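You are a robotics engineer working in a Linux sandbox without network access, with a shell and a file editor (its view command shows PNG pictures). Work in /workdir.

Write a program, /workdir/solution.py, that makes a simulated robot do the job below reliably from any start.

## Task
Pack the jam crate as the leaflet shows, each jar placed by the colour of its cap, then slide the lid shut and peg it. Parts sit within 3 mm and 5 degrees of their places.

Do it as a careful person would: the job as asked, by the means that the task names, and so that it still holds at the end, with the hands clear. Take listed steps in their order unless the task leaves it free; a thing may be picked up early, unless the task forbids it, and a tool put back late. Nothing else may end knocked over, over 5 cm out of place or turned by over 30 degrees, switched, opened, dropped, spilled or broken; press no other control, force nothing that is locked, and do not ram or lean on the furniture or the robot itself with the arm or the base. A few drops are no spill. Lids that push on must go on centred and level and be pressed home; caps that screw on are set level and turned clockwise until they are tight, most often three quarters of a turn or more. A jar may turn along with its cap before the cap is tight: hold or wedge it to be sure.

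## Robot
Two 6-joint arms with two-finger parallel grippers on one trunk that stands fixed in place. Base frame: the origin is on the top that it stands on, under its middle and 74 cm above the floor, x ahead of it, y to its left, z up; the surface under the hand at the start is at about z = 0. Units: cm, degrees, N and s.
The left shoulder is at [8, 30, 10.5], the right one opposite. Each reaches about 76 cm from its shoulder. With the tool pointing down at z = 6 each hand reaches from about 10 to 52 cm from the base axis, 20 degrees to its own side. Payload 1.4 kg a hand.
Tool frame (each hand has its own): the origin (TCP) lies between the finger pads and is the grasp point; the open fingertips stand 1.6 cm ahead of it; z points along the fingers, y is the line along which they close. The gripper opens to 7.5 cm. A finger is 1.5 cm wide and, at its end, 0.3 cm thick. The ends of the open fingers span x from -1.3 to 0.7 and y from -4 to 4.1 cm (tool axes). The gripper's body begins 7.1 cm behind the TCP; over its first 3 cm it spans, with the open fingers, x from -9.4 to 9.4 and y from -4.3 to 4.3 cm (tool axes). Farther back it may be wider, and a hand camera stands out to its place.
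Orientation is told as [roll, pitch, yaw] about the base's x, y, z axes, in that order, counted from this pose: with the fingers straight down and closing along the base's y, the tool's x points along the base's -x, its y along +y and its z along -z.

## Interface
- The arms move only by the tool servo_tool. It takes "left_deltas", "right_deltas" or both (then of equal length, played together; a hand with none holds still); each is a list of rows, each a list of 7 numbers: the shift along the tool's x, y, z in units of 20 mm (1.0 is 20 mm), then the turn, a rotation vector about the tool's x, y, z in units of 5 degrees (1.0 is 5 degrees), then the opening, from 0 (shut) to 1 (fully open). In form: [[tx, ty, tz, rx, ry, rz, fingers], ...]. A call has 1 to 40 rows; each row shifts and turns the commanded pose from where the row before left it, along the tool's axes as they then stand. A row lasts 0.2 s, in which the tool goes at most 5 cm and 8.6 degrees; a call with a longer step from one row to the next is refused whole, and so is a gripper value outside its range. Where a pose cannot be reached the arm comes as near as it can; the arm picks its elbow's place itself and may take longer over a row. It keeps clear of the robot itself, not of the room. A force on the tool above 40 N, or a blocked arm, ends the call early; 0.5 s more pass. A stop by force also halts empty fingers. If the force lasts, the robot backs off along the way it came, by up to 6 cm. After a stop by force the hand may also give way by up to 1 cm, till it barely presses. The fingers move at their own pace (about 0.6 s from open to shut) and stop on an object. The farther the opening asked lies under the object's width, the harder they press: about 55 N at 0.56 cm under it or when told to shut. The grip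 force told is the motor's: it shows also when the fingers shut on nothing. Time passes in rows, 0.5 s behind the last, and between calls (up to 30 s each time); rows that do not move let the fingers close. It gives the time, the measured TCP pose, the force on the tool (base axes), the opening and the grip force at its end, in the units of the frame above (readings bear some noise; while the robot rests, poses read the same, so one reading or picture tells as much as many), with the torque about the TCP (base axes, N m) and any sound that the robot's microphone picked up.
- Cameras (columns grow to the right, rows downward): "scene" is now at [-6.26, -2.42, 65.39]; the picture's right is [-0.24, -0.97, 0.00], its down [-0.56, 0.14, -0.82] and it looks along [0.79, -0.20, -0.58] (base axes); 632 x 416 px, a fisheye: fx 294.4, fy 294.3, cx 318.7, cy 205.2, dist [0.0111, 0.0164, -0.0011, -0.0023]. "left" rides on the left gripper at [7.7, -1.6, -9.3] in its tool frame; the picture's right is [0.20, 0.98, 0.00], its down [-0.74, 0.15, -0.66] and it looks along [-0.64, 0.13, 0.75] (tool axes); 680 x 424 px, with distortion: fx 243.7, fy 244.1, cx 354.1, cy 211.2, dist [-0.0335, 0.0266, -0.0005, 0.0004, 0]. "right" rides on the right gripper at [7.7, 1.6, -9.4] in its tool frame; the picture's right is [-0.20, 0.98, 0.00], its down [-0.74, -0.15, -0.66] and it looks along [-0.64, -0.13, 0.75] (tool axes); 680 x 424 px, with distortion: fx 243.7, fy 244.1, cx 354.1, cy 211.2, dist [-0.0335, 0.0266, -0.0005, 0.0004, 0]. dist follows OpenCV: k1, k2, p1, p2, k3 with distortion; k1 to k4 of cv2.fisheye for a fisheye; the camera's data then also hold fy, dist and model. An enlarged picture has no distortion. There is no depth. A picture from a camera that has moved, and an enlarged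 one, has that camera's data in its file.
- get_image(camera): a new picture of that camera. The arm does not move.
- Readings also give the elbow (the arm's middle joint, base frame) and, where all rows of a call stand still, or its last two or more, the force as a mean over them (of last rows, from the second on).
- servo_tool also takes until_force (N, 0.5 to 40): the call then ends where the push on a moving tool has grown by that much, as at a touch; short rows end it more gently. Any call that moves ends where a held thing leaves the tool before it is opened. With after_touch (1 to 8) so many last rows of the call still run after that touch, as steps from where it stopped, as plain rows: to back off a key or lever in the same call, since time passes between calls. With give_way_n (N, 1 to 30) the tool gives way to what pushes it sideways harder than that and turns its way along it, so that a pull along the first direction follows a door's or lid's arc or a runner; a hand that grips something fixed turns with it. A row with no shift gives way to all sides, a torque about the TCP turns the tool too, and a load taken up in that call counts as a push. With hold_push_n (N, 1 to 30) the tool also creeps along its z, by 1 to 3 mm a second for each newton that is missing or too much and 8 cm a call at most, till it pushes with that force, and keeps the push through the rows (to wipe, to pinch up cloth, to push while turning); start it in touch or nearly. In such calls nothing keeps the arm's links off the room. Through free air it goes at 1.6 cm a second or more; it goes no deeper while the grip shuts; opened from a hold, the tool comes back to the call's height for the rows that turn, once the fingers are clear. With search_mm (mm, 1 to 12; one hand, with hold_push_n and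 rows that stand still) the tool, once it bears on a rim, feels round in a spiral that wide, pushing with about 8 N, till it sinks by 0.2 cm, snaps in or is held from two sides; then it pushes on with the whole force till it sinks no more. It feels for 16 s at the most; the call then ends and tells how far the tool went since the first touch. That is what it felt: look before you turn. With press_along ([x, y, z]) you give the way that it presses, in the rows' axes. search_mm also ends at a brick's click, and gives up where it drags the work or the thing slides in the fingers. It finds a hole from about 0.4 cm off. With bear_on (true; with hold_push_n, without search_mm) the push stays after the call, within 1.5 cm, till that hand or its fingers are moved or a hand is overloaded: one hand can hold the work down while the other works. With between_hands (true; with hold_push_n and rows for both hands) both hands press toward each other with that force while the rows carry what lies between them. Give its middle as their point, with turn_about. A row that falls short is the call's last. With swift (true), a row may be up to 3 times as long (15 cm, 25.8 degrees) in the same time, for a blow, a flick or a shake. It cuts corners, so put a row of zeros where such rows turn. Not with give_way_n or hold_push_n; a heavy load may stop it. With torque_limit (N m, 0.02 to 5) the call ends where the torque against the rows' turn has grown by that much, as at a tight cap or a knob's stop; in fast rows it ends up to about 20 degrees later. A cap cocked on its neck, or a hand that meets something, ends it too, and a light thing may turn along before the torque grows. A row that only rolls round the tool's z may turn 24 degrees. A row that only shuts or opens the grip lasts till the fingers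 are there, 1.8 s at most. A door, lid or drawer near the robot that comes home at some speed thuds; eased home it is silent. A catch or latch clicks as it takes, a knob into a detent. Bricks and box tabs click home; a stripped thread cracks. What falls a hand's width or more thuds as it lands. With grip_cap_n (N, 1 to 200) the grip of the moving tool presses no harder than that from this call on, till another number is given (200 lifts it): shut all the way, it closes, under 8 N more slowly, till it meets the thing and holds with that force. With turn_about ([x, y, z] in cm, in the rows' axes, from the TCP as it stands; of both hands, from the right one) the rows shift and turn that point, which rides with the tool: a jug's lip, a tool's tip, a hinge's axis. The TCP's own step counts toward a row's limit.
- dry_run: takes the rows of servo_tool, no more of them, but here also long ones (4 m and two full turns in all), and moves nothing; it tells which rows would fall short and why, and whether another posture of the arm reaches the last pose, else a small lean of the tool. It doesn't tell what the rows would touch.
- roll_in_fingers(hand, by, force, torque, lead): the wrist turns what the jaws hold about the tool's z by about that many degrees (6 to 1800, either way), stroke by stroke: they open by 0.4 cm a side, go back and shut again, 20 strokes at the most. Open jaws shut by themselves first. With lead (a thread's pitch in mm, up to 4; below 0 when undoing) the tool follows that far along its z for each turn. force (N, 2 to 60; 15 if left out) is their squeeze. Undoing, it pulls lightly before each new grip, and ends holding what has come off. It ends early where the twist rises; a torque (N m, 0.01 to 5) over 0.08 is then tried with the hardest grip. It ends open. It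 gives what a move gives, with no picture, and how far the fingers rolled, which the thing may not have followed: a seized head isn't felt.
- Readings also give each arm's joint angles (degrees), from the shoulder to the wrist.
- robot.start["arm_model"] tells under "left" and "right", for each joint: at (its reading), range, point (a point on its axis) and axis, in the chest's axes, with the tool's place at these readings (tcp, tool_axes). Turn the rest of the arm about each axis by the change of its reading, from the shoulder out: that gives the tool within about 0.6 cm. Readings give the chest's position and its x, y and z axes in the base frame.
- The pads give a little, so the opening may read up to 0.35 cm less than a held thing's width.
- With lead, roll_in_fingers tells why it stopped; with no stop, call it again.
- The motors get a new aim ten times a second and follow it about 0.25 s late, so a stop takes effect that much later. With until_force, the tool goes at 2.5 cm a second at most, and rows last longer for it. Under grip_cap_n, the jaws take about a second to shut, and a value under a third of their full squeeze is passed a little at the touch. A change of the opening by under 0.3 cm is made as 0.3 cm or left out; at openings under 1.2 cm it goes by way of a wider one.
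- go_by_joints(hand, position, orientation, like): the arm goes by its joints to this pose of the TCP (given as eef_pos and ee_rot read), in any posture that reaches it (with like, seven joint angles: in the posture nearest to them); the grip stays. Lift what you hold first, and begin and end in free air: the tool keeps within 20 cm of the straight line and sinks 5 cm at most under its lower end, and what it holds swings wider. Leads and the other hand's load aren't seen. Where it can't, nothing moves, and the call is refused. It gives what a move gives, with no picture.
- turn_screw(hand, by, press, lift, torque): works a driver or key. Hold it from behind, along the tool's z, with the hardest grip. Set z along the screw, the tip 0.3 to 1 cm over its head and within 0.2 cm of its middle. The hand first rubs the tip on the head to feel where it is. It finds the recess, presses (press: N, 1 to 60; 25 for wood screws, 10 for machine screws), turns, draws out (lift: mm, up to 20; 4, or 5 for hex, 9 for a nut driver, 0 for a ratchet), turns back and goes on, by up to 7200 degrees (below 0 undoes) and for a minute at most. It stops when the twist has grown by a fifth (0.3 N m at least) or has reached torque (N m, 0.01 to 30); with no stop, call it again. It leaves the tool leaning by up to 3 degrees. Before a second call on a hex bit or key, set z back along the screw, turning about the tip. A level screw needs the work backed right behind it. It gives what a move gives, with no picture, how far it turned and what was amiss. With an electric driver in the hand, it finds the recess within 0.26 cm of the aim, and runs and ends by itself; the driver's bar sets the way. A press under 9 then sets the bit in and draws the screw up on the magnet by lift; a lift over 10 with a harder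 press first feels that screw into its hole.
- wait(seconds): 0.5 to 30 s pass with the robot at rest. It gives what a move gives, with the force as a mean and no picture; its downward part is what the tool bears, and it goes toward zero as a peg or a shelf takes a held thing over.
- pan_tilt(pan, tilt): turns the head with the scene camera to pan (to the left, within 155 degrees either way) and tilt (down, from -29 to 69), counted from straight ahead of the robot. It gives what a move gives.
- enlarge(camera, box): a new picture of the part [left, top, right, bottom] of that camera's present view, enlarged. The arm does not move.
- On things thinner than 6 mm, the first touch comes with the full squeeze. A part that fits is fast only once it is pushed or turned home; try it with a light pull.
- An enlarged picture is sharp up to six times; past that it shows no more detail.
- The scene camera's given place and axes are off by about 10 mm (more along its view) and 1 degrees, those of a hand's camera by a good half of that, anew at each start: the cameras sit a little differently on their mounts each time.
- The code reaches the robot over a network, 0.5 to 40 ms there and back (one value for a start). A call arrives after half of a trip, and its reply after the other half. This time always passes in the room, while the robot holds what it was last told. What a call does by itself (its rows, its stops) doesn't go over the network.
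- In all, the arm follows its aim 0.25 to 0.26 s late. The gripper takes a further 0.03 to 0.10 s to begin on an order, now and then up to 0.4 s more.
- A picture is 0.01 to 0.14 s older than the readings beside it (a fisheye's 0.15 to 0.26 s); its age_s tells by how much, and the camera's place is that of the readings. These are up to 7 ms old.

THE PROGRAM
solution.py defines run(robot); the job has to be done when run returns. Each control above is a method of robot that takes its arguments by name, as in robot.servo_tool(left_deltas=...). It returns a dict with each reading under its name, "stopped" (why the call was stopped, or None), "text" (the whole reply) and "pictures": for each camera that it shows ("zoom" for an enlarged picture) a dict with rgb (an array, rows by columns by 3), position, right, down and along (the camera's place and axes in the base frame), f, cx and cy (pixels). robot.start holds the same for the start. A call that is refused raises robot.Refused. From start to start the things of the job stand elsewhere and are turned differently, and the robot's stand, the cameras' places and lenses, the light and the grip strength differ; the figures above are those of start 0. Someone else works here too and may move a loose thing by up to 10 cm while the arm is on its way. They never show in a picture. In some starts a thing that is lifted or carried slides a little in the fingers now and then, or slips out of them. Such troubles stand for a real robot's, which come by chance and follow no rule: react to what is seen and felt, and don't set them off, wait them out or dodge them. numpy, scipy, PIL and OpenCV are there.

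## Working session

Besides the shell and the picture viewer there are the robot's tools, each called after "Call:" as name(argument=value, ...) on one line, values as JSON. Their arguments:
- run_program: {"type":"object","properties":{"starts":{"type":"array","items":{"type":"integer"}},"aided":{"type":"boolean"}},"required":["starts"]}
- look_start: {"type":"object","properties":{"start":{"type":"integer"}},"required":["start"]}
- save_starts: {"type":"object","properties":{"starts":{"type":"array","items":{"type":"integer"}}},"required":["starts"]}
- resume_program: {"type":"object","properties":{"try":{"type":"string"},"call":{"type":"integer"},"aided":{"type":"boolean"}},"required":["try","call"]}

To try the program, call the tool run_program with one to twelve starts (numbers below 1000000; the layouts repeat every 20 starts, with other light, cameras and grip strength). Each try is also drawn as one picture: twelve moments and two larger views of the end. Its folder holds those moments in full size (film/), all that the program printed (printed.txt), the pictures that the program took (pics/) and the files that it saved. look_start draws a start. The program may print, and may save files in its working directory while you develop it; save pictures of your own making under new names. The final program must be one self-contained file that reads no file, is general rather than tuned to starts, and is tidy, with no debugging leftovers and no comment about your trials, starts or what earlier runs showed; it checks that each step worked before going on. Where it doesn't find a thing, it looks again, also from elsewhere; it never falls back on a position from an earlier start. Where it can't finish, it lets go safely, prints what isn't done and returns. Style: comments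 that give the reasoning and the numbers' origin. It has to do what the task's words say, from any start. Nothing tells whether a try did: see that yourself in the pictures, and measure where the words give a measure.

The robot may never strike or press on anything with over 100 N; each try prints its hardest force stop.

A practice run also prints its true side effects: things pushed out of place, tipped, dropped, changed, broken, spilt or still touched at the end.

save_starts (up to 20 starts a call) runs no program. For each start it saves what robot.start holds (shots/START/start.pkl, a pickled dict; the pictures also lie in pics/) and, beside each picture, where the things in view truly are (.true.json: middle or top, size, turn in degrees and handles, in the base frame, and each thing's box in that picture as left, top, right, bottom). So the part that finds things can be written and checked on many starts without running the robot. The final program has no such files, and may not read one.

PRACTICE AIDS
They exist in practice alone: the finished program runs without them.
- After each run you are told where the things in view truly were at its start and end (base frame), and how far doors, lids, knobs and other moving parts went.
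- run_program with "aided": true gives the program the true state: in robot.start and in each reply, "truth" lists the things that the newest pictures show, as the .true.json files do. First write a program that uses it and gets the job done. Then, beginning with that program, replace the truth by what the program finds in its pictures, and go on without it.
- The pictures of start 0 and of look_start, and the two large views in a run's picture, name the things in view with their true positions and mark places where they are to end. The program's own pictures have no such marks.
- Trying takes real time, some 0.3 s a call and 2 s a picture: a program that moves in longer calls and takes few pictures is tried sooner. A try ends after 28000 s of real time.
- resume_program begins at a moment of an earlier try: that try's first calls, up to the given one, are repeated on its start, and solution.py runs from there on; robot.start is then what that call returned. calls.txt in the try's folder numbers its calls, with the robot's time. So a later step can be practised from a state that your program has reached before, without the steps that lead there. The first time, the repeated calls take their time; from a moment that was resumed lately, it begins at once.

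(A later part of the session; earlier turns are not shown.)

```bash
cd /workdir; cat src/a_geom.py src/b_vision.py
```

```text
from itertools import product

import cv2
import numpy as np
from scipy.spatial import ConvexHull
from scipy.spatial.transform import Rotation

# ---------------------------------------------------------------- poses
# A pose is a 4 x 4 matrix; lengths are in cm and angles in degrees throughout.


def pose(position=(0, 0, 0), rotation=None):
    T = np.eye(4)
    T[:3, 3] = position
    if rotation is not None:
        T[:3, :3] = rotation
    return T


def turn(vector):
    """The rotation matrix of a rotation vector."""
    return cv2.Rodrigues(np.radians(np.asarray(vector, float)))[0]


def turn_of(rotation):
    return np.degrees(Rotation.from_matrix(rotation[:3, :3]).as_rotvec())


def nudge(six):
    """The pose of a shift (first three numbers) and a rotation vector (last three)."""
    return pose(six[:3], turn(six[3:6]))


def six_of(T):
    return np.r_[T[:3, 3], turn_of(T)]


def flat(x, y, z=0.0, yaw=0.0):
    return pose((x, y, z), turn((0, 0, yaw)))


def inverse(T):
    return pose(-T[:3, :3].T @ T[:3, 3], T[:3, :3].T)


def carry(T, points):
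    return np.asarray(points, float) @ T[:3, :3].T + T[:3, 3]


def yaw_of(T):
    return float(np.degrees(np.arctan2(T[1, 0], T[0, 0])))


def wrap(angle, period=360.0):
    return (angle + period / 2) % period - period / 2


def length(vector):
    return float(np.linalg.norm(vector))


# ---------------------------------------------------------------- pictures and edge fitting


class Picture:
    """One picture with its lens and the camera's pose as the robot tells it."""

    def __init__(self, data):
        self.rgb = np.ascontiguousarray(data["rgb"][:, :, :3])
        axes = np.array([data["right"], data["down"], data["along"]], float).T
        self.told = pose(data["position"], Rotation.from_matrix(axes).as_matrix())
        self.focus = np.array([data["f"], data.get("fy", data["f"])], float)
        self.centre = np.array([data["cx"], data["cy"]], float)
        self.fisheye = data.get("model") == "fisheye"
        self.dist = np.r_[np.array(data.get("dist", []), float), np.zeros(5)][:5]
        self.size = np.array(self.rgb.shape[1::-1])
        # Logarithms make an edge in the shade count as much as one in the light.
        self.tone = np.log(cv2.GaussianBlur(self.rgb.astype(np.float32), (0, 0), 0.7) + 20.0)
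        self.distances = None

    def pixels(self, points):
        """Where points, given in the camera's axes, show."""
        z = np.maximum(points[..., 2], 1e-3)
        x, y = points[..., 0] / z, points[..., 1] / z
        r2 = x * x + y * y
        k = self.dist
        if self.fisheye:
            r = np.sqrt(r2) + 1e-9
            a = np.arctan(r)
            gain = a * (1 + k[0] * a**2 + k[1] * a**4 + k[2] * a**6 + k[3] * a**8) / r
            bent = np.stack([x * gain, y * gain], -1)
        else:
            near = np.minimum(r2, 4.0)
            gain = 1 + k[0] * near + k[1] * near**2 + k[4] * near**3
            bent = np.stack([x * gain + 2 * k[2] * x * y + k[3] * (r2 + 2 * x * x),
                             y * gain + 2 * k[3] * x * y + k[2] * (r2 + 2 * y * y)], -1)
        return bent * self.focus + self.centre

    def rays(self, pixels):
        lens = np.array([[self.focus[0], 0, self.centre[0]], [0, self.focus[1], self.centre[1]], [0, 0, 1]])
        pixels = np.asarray(pixels, float).reshape(-1, 1, 2)
        if self.fisheye:
            plain = cv2.fisheye.undistortPoints(pixels, lens, self.dist[:4])
        else:
            plain = cv2.undistortPoints(pixels, lens, self.dist)
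        return np.c_[plain.reshape(-1, 2), np.ones(len(pixels))]

    def shows(self, pixels, margin=3):
        return np.all((pixels > margin) & (pixels < self.size - 1 - margin), axis=-1)

    def sample(self, pixels, layer=None):
        layer = self.tone if layer is None else layer
        grid = pixels.astype(np.float32).reshape(pixels.shape[0], -1, 2)
        values = cv2.remap(layer, grid, None, cv2.INTER_LINEAR, borderMode=cv2.BORDER_REPLICATE)
        return values.reshape(pixels.shape[:-1] + layer.shape[2:])


def hull(corners):
    """A convex solid as the planes of its faces: rows [normal, offset], below 0 inside."""
    return np.unique(ConvexHull(np.asarray(corners, float)).equations.round(5), axis=0)


class Shape:
    """A rigid thing: lines that show as edges, and convex solids that hide what lies behind them.

    drums are upright cylinders (radius, foot, top) about the z axis, whose flanks show as edges too.
    """

    def __init__(self, lines, solids=(), drums=()):
        self.lines = [np.array(line, float) for line in lines]
        self.solids = [np.array(corners, float) for corners in solids]
        self.drums = list(drums)
        faces = [hull(corners) for corners in self.solids]
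        most = max([len(f) for f in faces], default=1)
        self.faces = np.array([np.resize(f, (most, 4)) for f in faces]).reshape(-1, most, 4)
        self.corners = np.vstack(self.solids)
        self.dots = self.dotted(self.lines)

    @staticmethod
    def dotted(lines):
        """Points 0.4 mm apart along the lines, with their directions and the number of their line."""
        dots = []
        for number, line in enumerate(lines):
            for a, b in zip(line, line[1:]):
                count = max(1, int(length(b - a) / 0.04))
                points = a + np.outer((np.arange(count) + 0.5) / count, b - a)
                dots.append(np.c_[points, np.tile([*(b - a) / length(b - a), number], (count, 1))])
        return np.vstack(dots) if dots else np.zeros((0, 7))

    def flanks(self, eye):
        lines = []
        for radius, foot, top in self.drums:
            if length(eye[:2]) > 1.05 * radius:
                for sign in (1, -1):
                    angle = np.arctan2(eye[1], eye[0]) + sign * np.arccos(radius / length(eye[:2]))
                    lines.append(np.array([(radius * np.cos(angle), radius * np.sin(angle), z) for z in (foot, top)]))
        return self.dotted(lines) + [0, 0, 0, 0, 0, 0, len(self.lines)]

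    def hides(self, eye, points, margin):
        """Which points lie behind the solids, grown by margin, as seen from eye."""
        if len(self.faces) == 0 or len(points) == 0:
            return np.zeros(len(points), bool)
        room = margin - self.faces[..., 3] - self.faces[..., :3] @ eye
        rate = np.tensordot(points - eye, self.faces[..., :3], (1, 2)) + 1e-12
        meet = room / rate
        enter, leave = np.where(rate < 0, meet, -np.inf).max(-1), np.where(rate > 0, meet, np.inf).min(-1)
        return ((enter < leave) & (enter < 1) & (leave > 0)).any(1)

    def samples(self, picture, T, spacing, screens=()):
        """Points about spacing px apart on the edges that show, with their directions and line numbers.

        screens are other things that may stand in front, as (shape, pose in the camera, margin).
        """
        eye = inverse(T)[:3, 3]
        dots = np.vstack([self.dots, self.flanks(eye)])
        seen = carry(T, dots[:, :3])
        pixels = picture.pixels(seen)
        step = np.linalg.norm(np.diff(pixels, axis=0, prepend=pixels[:1]), axis=1)
        step[np.diff(dots[:, 6], prepend=-1) != 0] = 0
        cell = np.cumsum(np.minimum(step, spacing)) // spacing
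        keep = (np.diff(cell, prepend=0) > 0) & (seen[:, 2] > 1.5) & picture.shows(pixels)
        keep[keep] = ~self.hides(eye, dots[keep, :3], -0.02)
        for shape, S, margin in screens:
            back = inverse(S)
            keep[keep] = ~shape.hides(back[:3, 3], carry(back, seen[keep]), margin)
        return dots[keep, :3], dots[keep, 3:6], dots[keep, 6].astype(int)


def outline(picture, T, points, directions):
    """The pixels of edge points and the edges' unit normals there."""
    pixels = picture.pixels(carry(T, points))
    along = picture.pixels(carry(T, points + 0.02 * directions)) - pixels
    along /= np.linalg.norm(along, axis=-1, keepdims=True) + 1e-9
    return pixels, np.stack([-along[..., 1], along[..., 0]], -1)


def crossings(picture, pixels, normals, reach):
    """The edges met within reach px along each normal: their offsets and strengths (0 where none)."""
    steps = np.arange(-np.ceil(reach) - 2, np.ceil(reach) + 2.1, 0.5)
    along = np.stack([normals[:, 1], -normals[:, 0]], -1)
    line = pixels[:, None] + steps[None, :, None] * normals[:, None]
    # Five lines side by side average out the grain and weaken edges that run another way.
    profile = sum(picture.sample(line + side * along[:, None]) for side in (-3, -1.5, 0, 1.5, 3)) / 5
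    slope = np.sqrt(((profile[:, 2:] - profile[:, :-2]) ** 2).mean(-1))
    before, here, after = slope[:, :-2], slope[:, 1:-1], slope[:, 2:]
    peak = (here > before) & (here >= after) & (here > FAINT_EDGE) & picture.shows(line[:, 2:-2], 1)
    offsets = steps[2:-2] + 0.25 * (before - after) / np.minimum(before - 2 * here + after, -1e-9) * peak
    return offsets, here * peak


FAINT_EDGE = 0.012  # change of log brightness per px: about twice the cameras' grain after averaging
CLEAR_EDGE = 0.05


class Sight:
    """One shape in one picture; place(x) gives its pose in the camera for the unknowns x."""

    def __init__(self, picture, shape, place, screens=None, spacing=5.0):
        self.picture, self.shape, self.place, self.spacing = picture, shape, place, spacing
        self.screens = screens or (lambda x: ())

    def samples(self, x, spacing=None):
        return self.shape.samples(self.picture, self.place(x), spacing or self.spacing, self.screens(x))


def refine(sights, x, spread, reaches=(8, 5, 3, 2), mean=None):
    """Pull the shapes' edges onto the pictures' edges. spread is the covariance of x about mean.

    Returns x, its covariance, and for each sight the share of its edge points that found an edge
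    and how many there were.
    """
    x = np.array(x, float)
    mean = np.zeros(len(x)) if mean is None else mean
    prior = np.linalg.inv(spread)
    stiffness, support = prior, []
    for reach in reaches:
        found, support = [], []
        for sight in sights:
            points, directions, number = sight.samples(x)
            if len(points) == 0:
                support.append((0.0, 0))
                continue
            pixels, normals = outline(sight.picture, sight.place(x), points, directions)
            slopes = np.stack([((sight.picture.pixels(carry(sight.place(x + 1e-3 * e), points)) - pixels)
                                * normals).sum(1) / 1e-3 for e in np.eye(len(x))], 1)
            offsets, strengths = crossings(sight.picture, pixels, normals, reach)
            # The points of one edge share its error (bevel, shadow), so long edges are weighted down.
            weight = 1 / np.sqrt(1 + np.bincount(number)[number] / 4)
            found.append((slopes, offsets, np.minimum(strengths / CLEAR_EDGE, 1.5), weight))
            support.append(len(found) - 1)
        move = np.zeros(len(x))
        hits = []
        for width in (0.6 * reach, 0.45 * reach, 0.35 * reach, 0.35 * reach):
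            stiffness, pull, hits = prior.copy(), prior @ (mean - x), []
            for slopes, offsets, strengths, weight in found:
                off = offsets - (slopes @ move)[:, None]
                liking = strengths * np.exp(-0.5 * (off / width) ** 2)
                best = liking.argmax(1)
                rows = np.arange(len(best))
                trust = weight * np.minimum(liking[rows, best], 1) / max(0.5, 0.5 * width) ** 2
                stiffness += slopes.T @ (slopes * trust[:, None])
                pull += slopes.T @ (trust * offsets[rows, best])
                hits.append((float(np.minimum(2 * liking[rows, best], 1).mean()), len(best)))
            move = np.linalg.solve(stiffness, pull)
        x += move
        support = [s if isinstance(s, tuple) else hits[s] for s in support]
    return x, np.linalg.inv(stiffness), support


def edge_distances(picture):
    """For each of 12 edge directions, how many px it is to the nearest such edge."""
    if picture.distances is None:
        dx = cv2.Sobel(picture.tone, cv2.CV_32F, 1, 0, scale=1 / 8)
        dy = cv2.Sobel(picture.tone, cv2.CV_32F, 0, 1, scale=1 / 8)
        strongest = (dx * dx + dy * dy).argmax(-1)[..., None]
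        dx, dy = (cv2.GaussianBlur(np.take_along_axis(d, strongest, -1)[..., 0], (0, 0), 0.7) for d in (dx, dy))
        lines = cv2.Canny((dx * 2000).astype(np.int16), (dy * 2000).astype(np.int16),
                          2000 * 1.3 * FAINT_EDGE, 2000 * 2.5 * FAINT_EDGE, L2gradient=True) > 0
        angle = np.degrees(np.arctan2(dy, dx))
        picture.distances = np.stack([
            cv2.distanceTransform((~(lines & (np.abs(wrap(angle - 15 * k, 180)) < 14))).astype(np.uint8),
                                  cv2.DIST_L2, 3) for k in range(12)])
    return picture.distances


def nearness(picture, points, normals, width):
    """How well edge points (camera axes, guesses by points) lie on edges of their direction, from 0 to 1."""
    way = np.round(np.degrees(np.arctan2(normals[:, 1], normals[:, 0])) / 15).astype(int) % 12
    pixels = picture.pixels(points)
    at = np.clip(pixels + 0.5, 0, picture.size - 1).astype(int)
    near = 1 / (1 + (edge_distances(picture)[way, at[..., 1], at[..., 0]] / width) ** 2)
    return np.where(picture.shows(pixels), near, 0.3).mean(-1)


def search(sight, spread, tries=3000, keep=5, mean=None, seed=0):
    """Find a shape whose place is known only roughly: sift random guesses, then refine the best few."""
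    random = np.random.default_rng(seed)
    mean = np.zeros(len(spread)) if mean is None else mean
    root = np.linalg.cholesky(spread)
    picture = sight.picture
    points, directions, _ = sight.samples(mean, 6)
    if len(points) < 8:
        return mean, spread, (0.0, 0)
    thin = slice(None, None, 1 + len(points) // 130)
    points, directions = points[thin], directions[thin]
    # The pose is linear enough in the unknowns to shift the points by their slopes.
    middle = carry(sight.place(mean), points)
    slopes = np.stack([(carry(sight.place(mean + 1e-2 * e), points) - middle) / 1e-2 for e in root.T])
    _, normals = outline(picture, sight.place(mean), points, directions)
    base = picture.pixels(middle)
    wobble = np.sqrt(sum((((picture.pixels(middle + 0.1 * s) - base) * normals).sum(1) / 0.1) ** 2 for s in slopes))
    wobble = max(float(np.median(wobble)), 2.0)

    def scores(guesses, width):
        return nearness(picture, middle + np.tensordot(guesses, slopes, 1), normals, width) - 0.002 * (guesses**2).sum(1)

    guesses = 1.2 * random.standard_normal((tries, len(mean)))
    width = max(wobble / 3, 2.0)
    guesses = guesses[np.argsort(-scores(guesses, width))[:60]]
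    for stride in (0.5, 0.4, 0.3, 0.22, 0.16, 0.12, 0.09, 0.06, 0.04):
        width = max(0.6 * stride * wobble, 1.5)
        offspring = guesses[:, None] + stride * random.standard_normal((len(guesses), 40, len(mean))) * \
            random.uniform(0.2, 1, (len(guesses), 40, 1))
        offspring[:, 0] = guesses
        marks = scores(offspring.reshape(-1, len(mean)), width).reshape(len(guesses), -1)
        guesses = offspring[np.arange(len(guesses)), marks.argmax(1)]
        guesses = guesses[np.argsort(-marks.max(1))[:max(keep, int(0.78 * len(guesses)))]]
    results = []
    for guess in [np.zeros(len(mean)), *guesses[:keep]]:
        x, covariance, (support,) = refine([sight], mean + root @ guess, spread, (7, 5, 3, 2), mean)
        oddness = (x - mean) @ np.linalg.solve(spread, x - mean)
        results.append((support[0] * min(1, support[1] / (0.7 * len(points) * thin.step)) - 0.002 * oddness,
                        x, covariance, support))
    return max(results, key=lambda result: result[0])[1:]
```

```bash
cd /workdir; cat src/c_kin.py src/d_shapes.py src/e_belief.py
```

```text
# ---------------------------------------------------------------- arm geometry

DOWN = np.diag([-1.0, 1.0, -1.0])  # the tool's axes when it points straight down


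def tool_pose(position, heading=0.0, lean=0.0):
    """The tool pointing down, turned by heading, its fingers swung forward (away from its camera) by lean."""
    return pose(position, turn((0, 0, heading)) @ turn((0, -lean, 0)) @ DOWN)


class Chain:
    """One arm's joints, from robot.start["arm_model"]."""

    def __init__(self, start, side):
        model = start["arm_model"][side]
        self.real = [i for i, axis in enumerate(model["axis"]) if length(axis) > 0.5]
        chest = pose(start["chest position"], np.array(start["chest axes"], float).T)
        self.rest = np.array(model["at"], float)[self.real]
        self.limits = np.array(model["range"], float)[self.real]
        self.points = carry(chest, np.array(model["point"])[self.real])
        axes = np.array(model["axis"], float)[self.real] @ chest[:3, :3].T
        self.axes = axes / np.linalg.norm(axes, axis=1, keepdims=True)
        self.tool = chest @ pose(model["tcp"], Rotation.from_matrix(np.array(model["tool_axes"]).T).as_matrix())
        self.foot = self.points[0, :2]

    def forward(self, angles):
        """The tool's pose, and each joint's axis and a point on it."""
        T, axes, points = np.eye(4), [], []
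        for axis, point, change in zip(self.axes, self.points, angles - self.rest):
            axes.append(T[:3, :3] @ axis)
            points.append(carry(T, point))
            rotation = turn(axis * change)
            T = T @ pose(point - rotation @ point, rotation)
        return T @ self.tool, np.array(axes), np.array(points)

    def levers(self, angles, point):
        """Each joint's lever, in units of 10 cm, for a weight at this point of the tool."""
        T, axes, points = self.forward(angles)
        reach = carry(T, point) - points
        return (axes[:, 1] * reach[:, 0] - axes[:, 0] * reach[:, 1]) / 10

    def solve(self, T, guess=None):
        """Joint angles for a pose, or None. A turn of one degree counts like 0.3 cm."""
        angles = (self.rest if guess is None else guess).copy()
        for _ in range(80):
            now, axes, points = self.forward(angles)
            miss = np.r_[T[:3, 3] - now[:3, 3], 0.3 * turn_of(T @ inverse(now))]
            if length(miss) < 1e-3:
                return angles
            slopes = np.vstack([np.radians(np.cross(axes, now[:3, 3] - points).T), 0.3 * axes.T])
            step = np.linalg.solve(slopes.T @ slopes + 1e-5 * np.eye(6), slopes.T @ miss)
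            angles += step * min(1, 20 / np.abs(step).max())
        return None

    def seed(self, T):
        """A first guess at the joint angles for a pose with the tool about down."""
        bearing = self.bearing(T[:3, 3])
        heading = np.degrees(np.arctan2(T[1, 1], T[0, 1])) - 90
        mirror = np.sign(self.axes[0, 2])
        return np.array([mirror * bearing, *self.rest[1:5], mirror * wrap(bearing - heading)])

    def room(self, angles):
        """Degrees left to the nearest joint limit."""
        return float(np.minimum(angles - self.limits[:, 0], self.limits[:, 1] - angles).min())

    def bearing(self, point):
        """The direction from the arm's foot to a point."""
        return float(np.degrees(np.arctan2(point[1] - self.foot[1], point[0] - self.foot[0])))


# ---------------------------------------------------------------- the things' shapes
# The sizes are measured on the parts. Each thing's origin is the middle of its foot.


def block(x0, x1, y0, y1, z0, z1):
    return [(x, y, z) for x in (x0, x1) for y in (y0, y1) for z in (z0, z1)]


def sides(corners):
    return list(zip(corners, corners[1:] + corners[:1]))


def rectangle(x0, x1, y0, y1, z):
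    return [(x0, y0, z), (x1, y0, z), (x1, y1, z), (x0, y1, z)]


def block_edges(x0, x1, y0, y1, z0, z1):
    foot, top = rectangle(x0, x1, y0, y1, z0), rectangle(x0, x1, y0, y1, z1)
    return sides(foot) + sides(top) + list(zip(foot, top))


def ring(radius, z, x=0.0, count=32):
    return [(x + radius * np.cos(a), radius * np.sin(a), z) for a in np.linspace(0, 2 * np.pi, count + 1)]


def drum(radius, foot, top):
    return ring(radius, foot, count=12) + ring(radius, top, count=12)


# The crate's +x end is the open one: its wall stops at the sill, under the lips that form the lid's groove.
CRATE_X, CRATE_Y, RIM = 10.5, 7.05, 8.97
INNER_X, INNER_Y, FLOOR = 9.1, 6.06, 0.6
SILL, LIP = 7.83, 8.45
GUIDE_TOP = 5.0
PEG_X = 9.8
CELL_X, CELL_Y, NOTCH_X = 6.1, 3.05, 3.05
DIVIDER_TALL, DIVIDER_THICK = 5.2, 0.3
LID_X, LID_Y, LID_THICK, LID_HOLE_X = 9.75, 6.4, 0.5, 9.05
HANDLE = (0.33, 5.27, -0.76, 0.76, LID_THICK, 2.25)
JAR_RADIUS, JAR_TALL, CAP_RADIUS, CAP_FOOT = 2.7, 6.8, 2.5, 5.6
PEG_TALL, PEG_RADIUS, HEAD_RADIUS, HEAD_FOOT = 3.7, 0.4, 0.8, 1.95
TRAY_FLOOR = 0.4


def crate_shape():
    X, Y, x, y = CRATE_X, CRATE_Y, INNER_X, INNER_Y
    lines = sides(rectangle(-X, X, -Y, Y, 0)) + sides(rectangle(-x, x, -y, y, FLOOR)) + [ring(0.45, SILL, PEG_X)]
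    lines += [((-X, -Y, RIM), (-X, Y, RIM)), ((-x, -y, RIM), (-x, y, RIM)),
              ((X, -y, SILL), (X, y, SILL)), ((x, -y, SILL), (x, y, SILL))]
    for s in (1, -1):
        lines += [((-X, s * Y, RIM), (X, s * Y, RIM)), ((-x, s * y, RIM), (X, s * y, RIM)),
                  ((X, s * y, RIM), (X, s * Y, RIM)), ((-x, s * y, LIP), (X, s * y, LIP)),
                  ((-x, s * y, SILL), (x, s * y, SILL))]
        lines += [((end * X, s * Y, 0), (end * X, s * Y, RIM)) for end in (1, -1)]
        lines += [((end * x, s * y, FLOOR), (end * x, s * y, SILL)) for end in (1, -1)]
    return Shape(lines, [block(-X, X, -Y, Y, 0, FLOOR), block(-X, X, y, Y, 0, RIM), block(-X, X, -Y, -y, 0, RIM),
                         block(-X, -x, -Y, Y, 0, RIM), block(x, X, -Y, Y, 0, SILL)])


def divider_shape(half, cuts, cut_foot, cut_top):
    """A plate in the x-z plane with cuts 0.4 wide, whose mouths flare to 1.0."""
    t, tall, lines = DIVIDER_THICK / 2, DIVIDER_TALL, []
    for y in (t, -t):
        for z in (0, tall):
            open_here = cuts if z in (cut_foot, cut_top) else ()
            stops = [0.35 - half] + [x + s for x in open_here for s in (-0.5, 0.5)] + [half - 0.35]
            lines += [((a, y, z), (b, y, z)) for a, b in zip(stops[::2], stops[1::2])]
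        lines += [((x, y, 0.35), (x, y, tall - 0.35)) for x in (half, -half)]
        lines += [((x + s, y, cut_foot + 0.3), (x + s, y, cut_top - 0.3)) for x in cuts for s in (0.16, -0.16)]
    return Shape(lines, [block(-half, half, -t, t, 0, tall)])


def lid_shape():
    """The nose, at -x, is narrowed by 0.4 a side over 0.8."""
    def edge(z):
        return [(LID_X, LID_Y, z), (0.8 - LID_X, LID_Y, z), (-LID_X, LID_Y - 0.4, z),
                (-LID_X, 0.4 - LID_Y, z), (0.8 - LID_X, -LID_Y, z), (LID_X, -LID_Y, z)]
    return Shape(sides(edge(0)) + sides(edge(LID_THICK)) + block_edges(*HANDLE) + [ring(0.45, LID_THICK, LID_HOLE_X)],
                 [edge(0) + edge(LID_THICK), block(*HANDLE)])


def jar_shape():
    """Its edges are rounded, and they show about 0.3 mm wider than they are."""
    glass, cap, top = JAR_RADIUS + 0.03, CAP_RADIUS + 0.02, JAR_TALL - 0.16
    return Shape([ring(cap, top), ring(2.1, JAR_TALL), ring(cap, CAP_FOOT + 0.04), ring(glass, 0.35)],
                 [drum(glass, 0.05, 4.8), drum(cap, 4.8, top)], [(glass, 0.35, 4.6), (cap, CAP_FOOT, top)])


def peg_shape():
    """Dark against the bright wood, it shows about 0.4 mm slimmer and shorter than it is."""
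    shaft, head = (PEG_RADIUS - 0.04, 0.04, HEAD_FOOT), (HEAD_RADIUS - 0.04, HEAD_FOOT, PEG_TALL - 0.33)
    top = ring(0.5, PEG_TALL - 0.04)
    return Shape([ring(head[0], head[2]), top, ring(*head[:2]), ring(*shaft[:2])],
                 [drum(shaft[0], 0, HEAD_FOOT), drum(*head) + top[::4]], [shaft, head])


def finger_shape(gap):
    """Both fingers in the tool's frame: wedges, straight on the camera's side and flaring on the far one."""
    lines, solids = [], [block(-9.4, 2.0, -7, 7, -14, -7.1)]
    for s in (1, -1):
        far = [(x, s * (gap / 2 + 0.045 * (1.6 - z)), z)
               for x, z in ((-0.36, 1.6), (-1.49, 0.6), (-2.55, -0.6), (-3.77, -2.1), (-4.95, -3.5))]
        near = [(0.7 + 0.008 * (1.6 - z), s * (gap / 2 + thick), z)
                for thick, z in ((0.276, 1.6), (0.457, 0.6), (0.648, -0.6), (0.896, -1.5), (1.312, -2.5), (1.8, -3.7))]
        tip = (0.7, s * gap / 2, 1.6)
        lines += list(zip(far, far[1:])) + list(zip(near, near[1:])) + [(tip, far[0]), (tip, near[0])]
        root = [(x, s * (gap / 2 + y), -7.1) for x in (0.8, -8.5) for y in (0.2, 3.2)]
        for part in (near[:4] + far[:4], near[3:] + far[3:] + root):
            solids.append(part + [(x, s * gap / 2, z) for x, _, z in part if x > 0] +
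                          [(x, y + 0.25 * s, z) for x, y, z in part if x < 0])
    return Shape(lines, solids)


def limb_shape(joints, radius):
    """An arm, roughly, as far as it hides things: a bar from each of these points to the next."""
    cube = np.array(block(*[-radius, radius] * 3)) * 0.7
    ball = np.vstack([cube, np.eye(3) * radius, -np.eye(3) * radius])
    return Shape([], [np.vstack([a + ball, b + ball]) for a, b in zip(joints, joints[1:])])


def tray_shape(x, y, tall):
    """The straight parts of a tray's rim; its corners are rounded over 2 cm."""
    lines = []
    z = tall - 0.1
    for inset in (0, 0.4):
        lines += [((2 - x, s * (y - inset), z), (x - 2, s * (y - inset), z)) for s in (1, -1)]
        lines += [((s * (x - inset), 2 - y, z), (s * (x - inset), y - 2, z)) for s in (1, -1)]
    return Shape(lines, [block(-x, x, -y, y, 0, TRAY_FLOOR), block(-x, x, y - 0.4, y, 0, tall - 0.1),
                         block(-x, x, -y, 0.4 - y, 0, tall - 0.1), block(x - 0.4, x, -y, y, 0, tall - 0.1),
                         block(-x, 0.4 - x, -y, y, 0, tall - 0.1)])


def joined(pieces):
    """One shape from (shape, pose) pairs."""
    return Shape([carry(T, line) for shape, T in pieces for line in shape.lines],
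                 [carry(T, solid) for shape, T in pieces for solid in shape.solids])


# ---------------------------------------------------------------- what the robot believes


def scatter(sigmas, pivot):
    """The covariance of a small shift and a small turn about a pivot."""
    lever = np.eye(6)
    lever[:3, 3:] = np.radians(np.cross(pivot, np.eye(3))).T
    return (lever * np.square(sigmas)) @ lever.T


class Belief:
    """One Kalman filter over all small errors: those of the cameras, of the arms and of the things' poses.

    The readings are some degrees off, so every picture also serves to calibrate the arm that took it.
    """

    def __init__(self):
        self.x, self.spread = np.zeros(0), np.zeros((0, 0))

    def add(self, sigmas):
        part = len(self.x) + np.arange(len(sigmas))
        self.x, self.spread = np.pad(self.x, (0, len(part))), np.pad(self.spread, (0, len(part)))
        self.fade(part, 0.0, sigmas)
        return part

    def fade(self, part, keep, sigmas):
        """Forget all but the share keep of what is known about these unknowns."""
        self.x[part] *= keep
        self.spread[part] *= keep
        self.spread[:, part] *= keep
        self.spread[part, part] += (1 - keep**2) * np.square(sigmas)

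    def slopes(self, function, parts):
        here = function(self.x)
        slopes = np.zeros((len(here), len(self.x)))
        for i in np.unique(parts):
            x = self.x.copy()
            x[i] += 0.01
            slopes[:, i] = (function(x) - here) / 0.01
        return slopes

    def learn(self, slopes, stiffness, pull):
        """Take in a measurement in information form, which may leave some directions unmeasured."""
        link = self.spread @ slopes.T
        gain = link @ np.linalg.inv(np.eye(len(pull)) + stiffness @ slopes @ link)
        self.x = self.x + gain @ pull
        self.spread = self.spread - gain @ stiffness @ link.T
        self.spread = (self.spread + self.spread.T) / 2

    def assume(self, function, parts, sigmas):
        """Take in that function(x) is zero within sigmas."""
        stiffness = np.diag(1 / np.square(sigmas))
        self.learn(self.slopes(function, parts), stiffness, -stiffness @ function(self.x))


class Frame:
    """A pose that is known up to a small error and rides on a parent (None: on the table)."""

    def __init__(self, belief, parent=None, rest=None, sigmas=(0,) * 6):
        self.belief, self.parent, self.rest = belief, parent, rest
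        self.own, self.pivot = belief.add(sigmas), np.zeros(3)

    @property
    def parts(self):
        return self.own if self.parent is None else np.r_[self.own, self.parent.parts]

    @property
    def known(self):
        return self.rest is not None and getattr(self.parent, "known", True)

    def pose(self, x=None):
        x = self.belief.x if x is None else x
        T = self.rest @ nudge(x[self.own])
        return T if self.parent is None else self.parent.pose(x) @ T

    def seen_from(self, other, x=None):
        return self.pose(x) if other is None else inverse(other.pose(x)) @ self.pose(x)

    def linked(self, other):
        """The pose as seen from the other frame, and how it changes with the unknowns."""
        T = self.seen_from(other)
        back = inverse(T)
        parts = self.parts if other is None else np.r_[self.parts, other.parts]
        return T, self.belief.slopes(lambda x: six_of(back @ self.seen_from(other, x)), parts)

    def put(self, parent, T, sigmas):
        self.parent, self.rest = parent, T
        self.belief.fade(self.own, 0.0, sigmas)

    def loosen(self, sigmas):
        self.belief.spread[np.ix_(self.own, self.own)] += scatter(sigmas, self.pivot)

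    def respin(self, angle):
        """Turn the frame of a symmetrical thing about its z."""
        spin = flat(0, 0, 0, angle)
        self.rebase(self.parent, self.seen_from(self.parent) @ spin,
                    np.kron(np.eye(2), spin[:3, :3].T) @ self.linked(self.parent)[1])

    def hang_on(self, parent):
        """Ride on another parent from now on, with all that is known so far."""
        self.rebase(parent, *self.linked(parent))

    def rebase(self, parent, rest, slopes):
        change = np.eye(len(self.belief.x))
        change[self.own] = slopes
        self.belief.spread = change @ self.belief.spread @ change.T
        self.belief.x[self.own] = 0
        self.parent, self.rest = parent, rest

    def assume(self, other, miss, sigmas):
        """Take in that miss(pose as seen from other) is zero within sigmas."""
        parts = self.parts if other is None else np.r_[self.parts, other.parts]
        self.belief.assume(lambda x: np.array(miss(self.seen_from(other, x)), float), parts, sigmas)


class Thing(Frame):
    """A frame with a shape; roughness tells how many times less exact than usual that shape is."""

    def __init__(self, belief, name, shape, roughness=1.0):
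        super().__init__(belief)
        self.name, self.shape, self.roughness = name, shape, roughness


# Bevels and shading shift the edges that a picture shows by about 0.3 mm, however sharp it is.
FIT_FLOOR = np.diag(np.square([0.03, 0.03, 0.03, 0.12, 0.12, 0.12]))


class Fit:
    """A thing's pose in one picture; accept() hands it to the belief.

    leeway (six sigmas) lets the thing have moved.
    share tells how much of its outline was found, oddness how far that was from what was believed.
    """

    def __init__(self, thing, camera, picture, screens, leeway):
        self.thing, self.leeway = thing, leeway
        T, self.slopes = thing.linked(camera)
        floor = FIT_FLOOR * thing.roughness**2
        self.prior = self.slopes @ thing.belief.spread @ self.slopes.T + scatter(leeway, thing.pivot) + floor
        # An outline that shows half a pixel too wide makes a small thing seem nearer.
        eye = inverse(T)[:3, 3] - thing.shape.corners.mean(0)
        breadth = np.ptp(thing.shape.corners[:, :2], axis=0).max()
        blur = np.r_[eye, 0, 0, 0] * (0.03 + 0.5 * length(eye) / picture.focus[0]) / breadth
        self.floor = floor + np.outer(blur, blur)
        sight = Sight(picture, thing.shape, lambda x: T @ nudge(x), lambda x: screens)
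        self.shift, self.spread, (self.share, self.count) = search(sight, self.prior)
        self.oddness = float(self.shift @ np.linalg.solve(self.prior, self.shift))
        self.pose, self.merit = T @ nudge(self.shift), self.share - 0.004 * self.oddness

    def accept(self):
        self.thing.loosen(self.leeway)
        sharp = np.linalg.inv(self.spread)
        stiffness = sharp - np.linalg.inv(self.prior)
        blunt = np.linalg.inv(np.eye(6) + stiffness @ self.floor)
        self.thing.belief.learn(self.slopes, blunt @ stiffness, blunt @ sharp @ self.shift)
```

```bash
cd /workdir; cat src/f_arm.py src/g_find.py
```

```text
# ---------------------------------------------------------------- moving an arm

FULL_GAP = 7.5


class Trouble(Exception):
    """A step did not work as planned."""


class Arm:
    """One arm. Its poses are true ones, as far as the belief knows the errors of its readings."""

    # The unexplained rest of the arm's error; it is a new one after some 8 cm of travel.
    SLACK = [0.08] * 3 + [0.15] * 3
    # Sigmas of the arm's foot, of its hand, of the joints' zeros and of their bending; they add up to some degrees.
    ERRORS = [0.6] * 3 + [0.5] * 3 + [0.25] * 3 + [0.2] * 3 + [1.7] * 6 + [0.6] * 6 + SLACK

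    def __init__(self, robot, belief, side):
        self.robot, self.belief, self.side = robot, belief, side
        self.chain = Chain(robot.start, side)
        self.parts = belief.add(self.ERRORS)
        self.base, self.tip, self.offsets, self.sag, self.slack = self.parts.reshape(5, 6)
        # Each joint comes to rest at its aim + bias - friction * direction + give * lever of the load.
        # All three are learnt on the way; the load is counted in jars and the lever in units of 10 cm.
        self.lag = np.array([[0, 0.24, 0], [0.1, 0.55, 0.16], [0, 0.52, 0.13], [0.1, 0.38, 1.2], [0, 0.42, 1.1], [0, 0.33, 0]])
        self.lag_spread = np.array([np.diag([0.25, 0.12, 0.3 * give]) ** 2 for give in self.lag[:, 2]])
        self.angles, self.opening, self.held, self.load = None, 1.0, None, 0.0
        self.read(robot.start)
        self.aim, self.aim_known = self.reading, False
        self.mount = inverse(self.reading) @ Picture(robot.start["pictures"][side]).told
        self.camera = Frame(belief, self, self.mount, [0.35, 0.4, 0.75, 0.2, 0.2, 0.3])
        self.fingers = Thing(belief, "fingers", None)
        self.fingers.put(self, np.eye(4), (0,) * 6)

    def read(self, reply):
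        side = self.side
        turned = Rotation.from_euler("xyz", reply[side + "_ee_rot"], degrees=True).as_matrix()
        self.gap = reply[side + "_finger_gap"]
        self.force = np.array(reply[side + "_force"], float)
        reading = pose(reply[side + "_eef_pos"], turned @ DOWN)
        guess = np.array(reply[side + "_joint angles"], float)[self.chain.real]
        if self.angles is not None:
            way = six_of(inverse(self.reading) @ reading)
            self.belief.fade(self.slack, np.exp(-length(way[:3]) / 8 - length(way[3:]) / 30), self.SLACK)
        angles = self.chain.solve(reading, guess)
        self.reading, self.angles = reading, guess if angles is None else angles

    def pose_at(self, angles, x):
        """The true pose at these readings: the joints are off by constants and bend under the hand's weight."""
        bent = self.chain.forward(angles + x[self.offsets] + x[self.sag] * self.chain.levers(angles, (-3, 0, -14)))[0]
        return nudge(x[self.base]) @ bent @ nudge(x[self.tip] + x[self.slack])

    def pose(self, x=None):
        return self.pose_at(self.angles, self.belief.x if x is None else x)

    def angles_for(self, T, guess=None):
        """The readings at which the tool truly has pose T, or None."""
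        angles = self.chain.solve(T, self.chain.seed(T) if guess is None else guess)
        for _ in range(3):
            if angles is None:
                return None
            wanted = self.chain.forward(angles)[0] @ inverse(self.pose_at(angles, self.belief.x)) @ T
            angles = self.chain.solve(wanted, angles)
        return angles

    def room(self, *poses):
        """The least room on the way through these poses, in degrees to a joint limit; below 0 if out of reach.

        The hand and its camera also have to stay clear of the head's pole and of the arm's own foot.
        """
        angles, least = None, 90.0
        for T in poses:
            angles = self.angles_for(T, angles)
            if angles is None or self.chain.room(angles) < 0:
                return -90.0
            told = self.chain.forward(angles)[0]
            *camera, height = carry(told, (8.5, 0, -9.3))
            gap = min(length(camera) - 5, length(camera - self.chain.foot) - 8 + max(0, height - 20),
                      length(told[:2, 3] - self.chain.foot) - 13)
            least = min(least, self.chain.room(angles), 10 * gap)
        return least

    def eased(self, T, pivot=None, radius=0.0):
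        """Pose T, tipped outward about pivot as far as the wrist needs it high up, and raised
        so that nothing within radius of the pivot dips."""
        pivot = T[:3, 3] if pivot is None else pivot
        bearing = np.radians(self.chain.bearing(T[:3, 3]))
        for tilt in range(0, 36, 2):
            tipped = turn(tilt * np.array([np.sin(bearing), -np.cos(bearing), 0]))
            W = pose(pivot + [0, 0, radius * np.sin(np.radians(tilt))], tipped) @ pose(-pivot) @ T
            if self.room(W) > 2.5:
                return W
        raise Trouble(f"the {self.side} arm does not reach {T[:3, 3].round(1)}")

    def limbs(self):
        """The arm from its shoulder to its hand's camera, in the tool's frame."""
        T, _, points = self.chain.forward(self.angles)
        return limb_shape([*carry(inverse(T), points[1:5]), np.array([-4.4, 0, -13]), np.array([6, 0, -13])], 4.6)

    def look(self):
        return Picture(self.robot.get_image(camera=self.side)["pictures"][self.side])

    def play(self, aims):
        """Send the aims as rows. A call that ends early leaves the true aim unknown."""
        for first in range(0, len(aims), 40):
            rows = []
            for T in aims[first:first + 40]:
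                step = six_of(inverse(self.aim) @ T)
                rows.append([*map(float, step[:3] / 2), *map(float, step[3:] / 5), self.opening])
                self.aim = T
            reply = self.robot.servo_tool(**{self.side + "_deltas": rows})
            self.read(reply)
            if reply["stopped"] or "out of reach" in reply["text"]:
                self.aim, self.aim_known = self.reading, False
                raise Trouble(f"the {self.side} arm stopped: {reply['stopped'] or 'out of reach'}")

    def pin_aim(self):
        """In free air: set the aim outright, since rows only add to it."""
        if not self.aim_known:
            turned = Rotation.from_matrix(self.reading[:3, :3] @ DOWN).as_euler("xyz", degrees=True)
            reply = self.robot.go_by_joints(hand=self.side, position=self.reading[:3, 3].tolist(),
                                            orientation=turned.tolist())
            self.aim, self.aim_known = self.reading, True
            self.read(reply)

    def follow(self, path, learn=False, load=None):
        """Pass through rows of joint angles, each joint aimed ahead by its friction and its give.

        A new load is taken up or handed over within the first three rows.
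        """
        aims, ways, last = [], np.zeros(6), self.angles
        old, self.load = self.load, self.load if load is None else load
        for row, angles in enumerate(path):
            # A joint that has under 0.12 degrees to go is better left sticking where it is.
            moves = np.abs(angles - last) > 0.12
            ways, last = np.where(moves, np.sign(angles - last), ways), np.where(moves, angles, last)
            borne = self.load + (old - self.load) * max(0, 1 - (row + 1) / min(3, len(path)))
            causes = np.c_[np.ones(6), -ways, borne * self.chain.levers(angles, (0, 0, 3.5))]
            aimed = np.clip(angles - (self.lag * causes).sum(1), *(self.chain.limits + [0.3, -0.3]).T)
            aims += between(aims[-1] if aims else self.aim, self.chain.forward(aimed)[0], 4.8, 8.3)
        travel = np.abs(path[-1] - self.angles)
        self.play(aims)
        if learn and self.aim_known:
            self.learn_lag(self.angles - aimed, causes, travel)

    def learn_lag(self, lags, causes, travel):
        """A Kalman filter for each joint; its landings scatter by 0.17 degrees."""
        for j, slope in enumerate(causes):
            self.lag_spread[j, 0, 0] += 0.03**2 + (0.004 * min(travel.max(), 30)) ** 2
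            miss = lags[j] - slope @ self.lag[j]
            if travel[j] > 0.8 and abs(miss) < 1.5:
                gain = self.lag_spread[j] @ slope / (slope @ self.lag_spread[j] @ slope + 0.17**2)
                self.lag[j] += gain * miss
                self.lag_spread[j] -= np.outer(gain, slope @ self.lag_spread[j])

    def path_to(self, poses, angles=None):
        path, angles = [], self.angles if angles is None else angles
        for T in poses:
            angles = self.angles_for(T, angles)
            if angles is None or self.chain.room(angles) < -1.0:
                raise Trouble(f"the {self.side} arm does not reach {T[:3, 3].round(1)}")
            path.append(angles)
        return path

    def go(self, *poses, pace=1.5, learn=True, load=None):
        """Move along straight lines, pace cm a row."""
        stops = [self.pose(), *poses]
        way = [T for a, b in zip(stops, stops[1:]) for T in between(a, b, pace, 3 * pace)]
        self.follow(self.path_to(way), learn, load)

    def settle(self, T, tolerance, radius=3.0):
        """Try for a pose till it is met within tolerance; the joints stick and jump by about 1 mm."""
        for _ in range(4):
            miss = six_of(inverse(self.pose()) @ T)
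            if length(np.r_[miss[:3], radius * np.radians(miss[3:]) / 2]) < tolerance:
                return
            self.go(T)

    def swing(self, T, pace=3.0):
        """Move far in free air. Going by the joints stays within their limits, which a straight line may not."""
        self.pin_aim()
        goal = self.angles_for(T)
        if goal is None or self.chain.room(goal) < -1.0:
            raise Trouble(f"the {self.side} arm does not reach {T[:3, 3].round(1)}")
        poses = [self.chain.forward(self.angles + share * (goal - self.angles))[0] for share in np.linspace(0, 1, 6)]
        count = 1 + sum(len(between(a, b, pace / 5, pace / 2.2)) for a, b in zip(poses, poses[1:])) * 3 // 10
        shares = (1 - np.cos(np.linspace(0, np.pi, count + 1)[1:])) / 2
        self.follow([self.angles + share * (goal - self.angles) for share in shares], learn=True)

    def set_gap(self, gap):
        self.opening = float(np.clip(gap / FULL_GAP, 0, 1))
        self.play([self.aim])


def between(A, B, stride, swing):
    """Poses on the straight way from A to B, at most stride cm and swing degrees apart."""
    shift, spin = B[:3, 3] - A[:3, 3], turn_of(inverse(A) @ B)
    count = max(1, int(np.ceil(max(length(shift) / stride, length(spin) / swing))))
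    return [pose(A[:3, 3] + shift * k / count, A[:3, :3] @ turn(spin * k / count)) for k in range(1, count + 1)]


# ---------------------------------------------------------------- finding things


class Lookout:
    """A camera at rest, which gives an overview and enlarged pictures of places on the table."""

    def __init__(self, robot, name, camera):
        self.robot, self.name, self.camera = robot, name, camera
        self.wide = Picture(robot.get_image(camera=name)["pictures"][name])

    def overview(self):
        return self.wide

    def look(self, centre, radius):
        """An enlarged picture of all that stands within radius of a place on the table."""
        around = np.array(ring(radius, 0) + ring(0.8 * radius, RIM)) + [centre[0], centre[1], 0]
        pixels = self.wide.pixels(carry(inverse(self.camera.pose()), around))
        half = np.clip(np.ptp(pixels, axis=0).max(), 30, self.wide.size.min() - 2) / 2
        middle = np.clip((pixels.min(0) + pixels.max(0)) / 2, half, self.wide.size - 1 - half)
        box = [int(v) for v in (*(middle - half), *(middle + half))]
        return Picture(self.robot.enlarge(camera=self.name, box=box)["pictures"]["zoom"])


class Head(Lookout):
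    """The head stays turned to the middle of the table, where one fisheye picture covers all of the work."""

    def __init__(self, robot, belief):
        robot.pan_tilt(pan=0, tilt=58)
        robot.wait(seconds=0.5)
        super().__init__(robot, "scene", Frame(belief))
        self.mount = Frame(belief, None, self.wide.told, [0.8, 0.8, 2.0, 0.8, 0.8, 0.8])
        self.camera.put(self.mount, np.eye(4), (0,) * 6)

    def overview(self):
        return self.look((32, 0), 45)

    def look(self, centre, radius):
        # Each enlargement has a small error of its own, which stands for the lens.
        self.camera.put(self.mount, np.eye(4), [0.03, 0.03, 0.15, 0.06, 0.06, 0.06])
        return super().look(centre, radius)


def sweep(picture, camera, shape, poses, area, count, paint=None):
    """The likeliest places of a shape in an area (x from, to, y from, to), best first.

    poses are its possible ones at the origin. paint is a layer of the picture, from 0 to 1,
    and points of the shape that should fall on it.
    """
    back, found = inverse(camera), []
    # Within a tile of 12 cm the same edges stay in view; an edge counts as met within about a step.
    steps = np.arange(-6, 6.1, 0.6)
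    shifts = np.array([(x, y, 0) for x in steps for y in steps])
    slides = (shifts @ back[:3, :3].T)[:, None]
    middles = [np.linspace(low + 6, high - 6, max(1, int(np.ceil((high - low) / 12))))
               for low, high in (area[:2], area[2:])]
    for x, y, rest in product(*middles, poses):
        T = back @ flat(x, y) @ rest
        points, directions, _ = shape.samples(picture, T, 3)
        if len(points) < 12:
            continue
        thin = slice(None, None, 1 + len(points) // 110)
        _, normals = outline(picture, T, points[thin], directions[thin])
        marks = nearness(picture, carry(T, points[thin]) + slides, normals, 0.5 * picture.focus[0] / T[2, 3])
        if paint is not None:
            marks += 0.4 * picture.sample(picture.pixels(carry(T, paint[1]) + slides), paint[0]).mean(1)
        grid = marks.reshape(len(steps), -1).astype(np.float32)
        peaks = np.flatnonzero((grid == cv2.dilate(grid, np.ones((3, 3)))).ravel())
        found += [(marks[i], pose(shifts[i]) @ flat(x, y) @ rest) for i in peaks[np.argsort(-marks[peaks])[:4]]]
    best = []
    for _, T in sorted(found, key=lambda entry: -entry[0]):
        if all(length(T[:3, 3] - B[:3, 3]) > 1.5 or length(turn_of(inverse(B) @ T)) > 12 for B in best):
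            best.append(T)
            if len(best) == count:
                break
    return best


# The caps' hues in degrees, and the part of a cap that shows its colour.
CAP_HUES = {"red": 4, "orange": 29, "yellow": 47, "green": 121, "blue": 218, "purple": 275}
CAP_DISC = np.array([point for radius in (0.5, 1.2, 1.8) for point in ring(radius, JAR_TALL, count=12)])


def coloured(picture, colour):
    """A layer that is 1 where a pixel is vivid and nearer to this cap's hue than to any other's."""
    hue, vivid, _ = cv2.split(cv2.cvtColor(picture.rgb.astype(np.float32) / 255, cv2.COLOR_RGB2HSV))
    gaps = {name: np.abs(wrap(hue - middle)) for name, middle in CAP_HUES.items()}
    own = gaps[colour] <= np.minimum(np.min(list(gaps.values()), axis=0), 35)
    return (own * np.clip((vivid - 0.25) / 0.2, 0, 1)).astype(np.float32)
```

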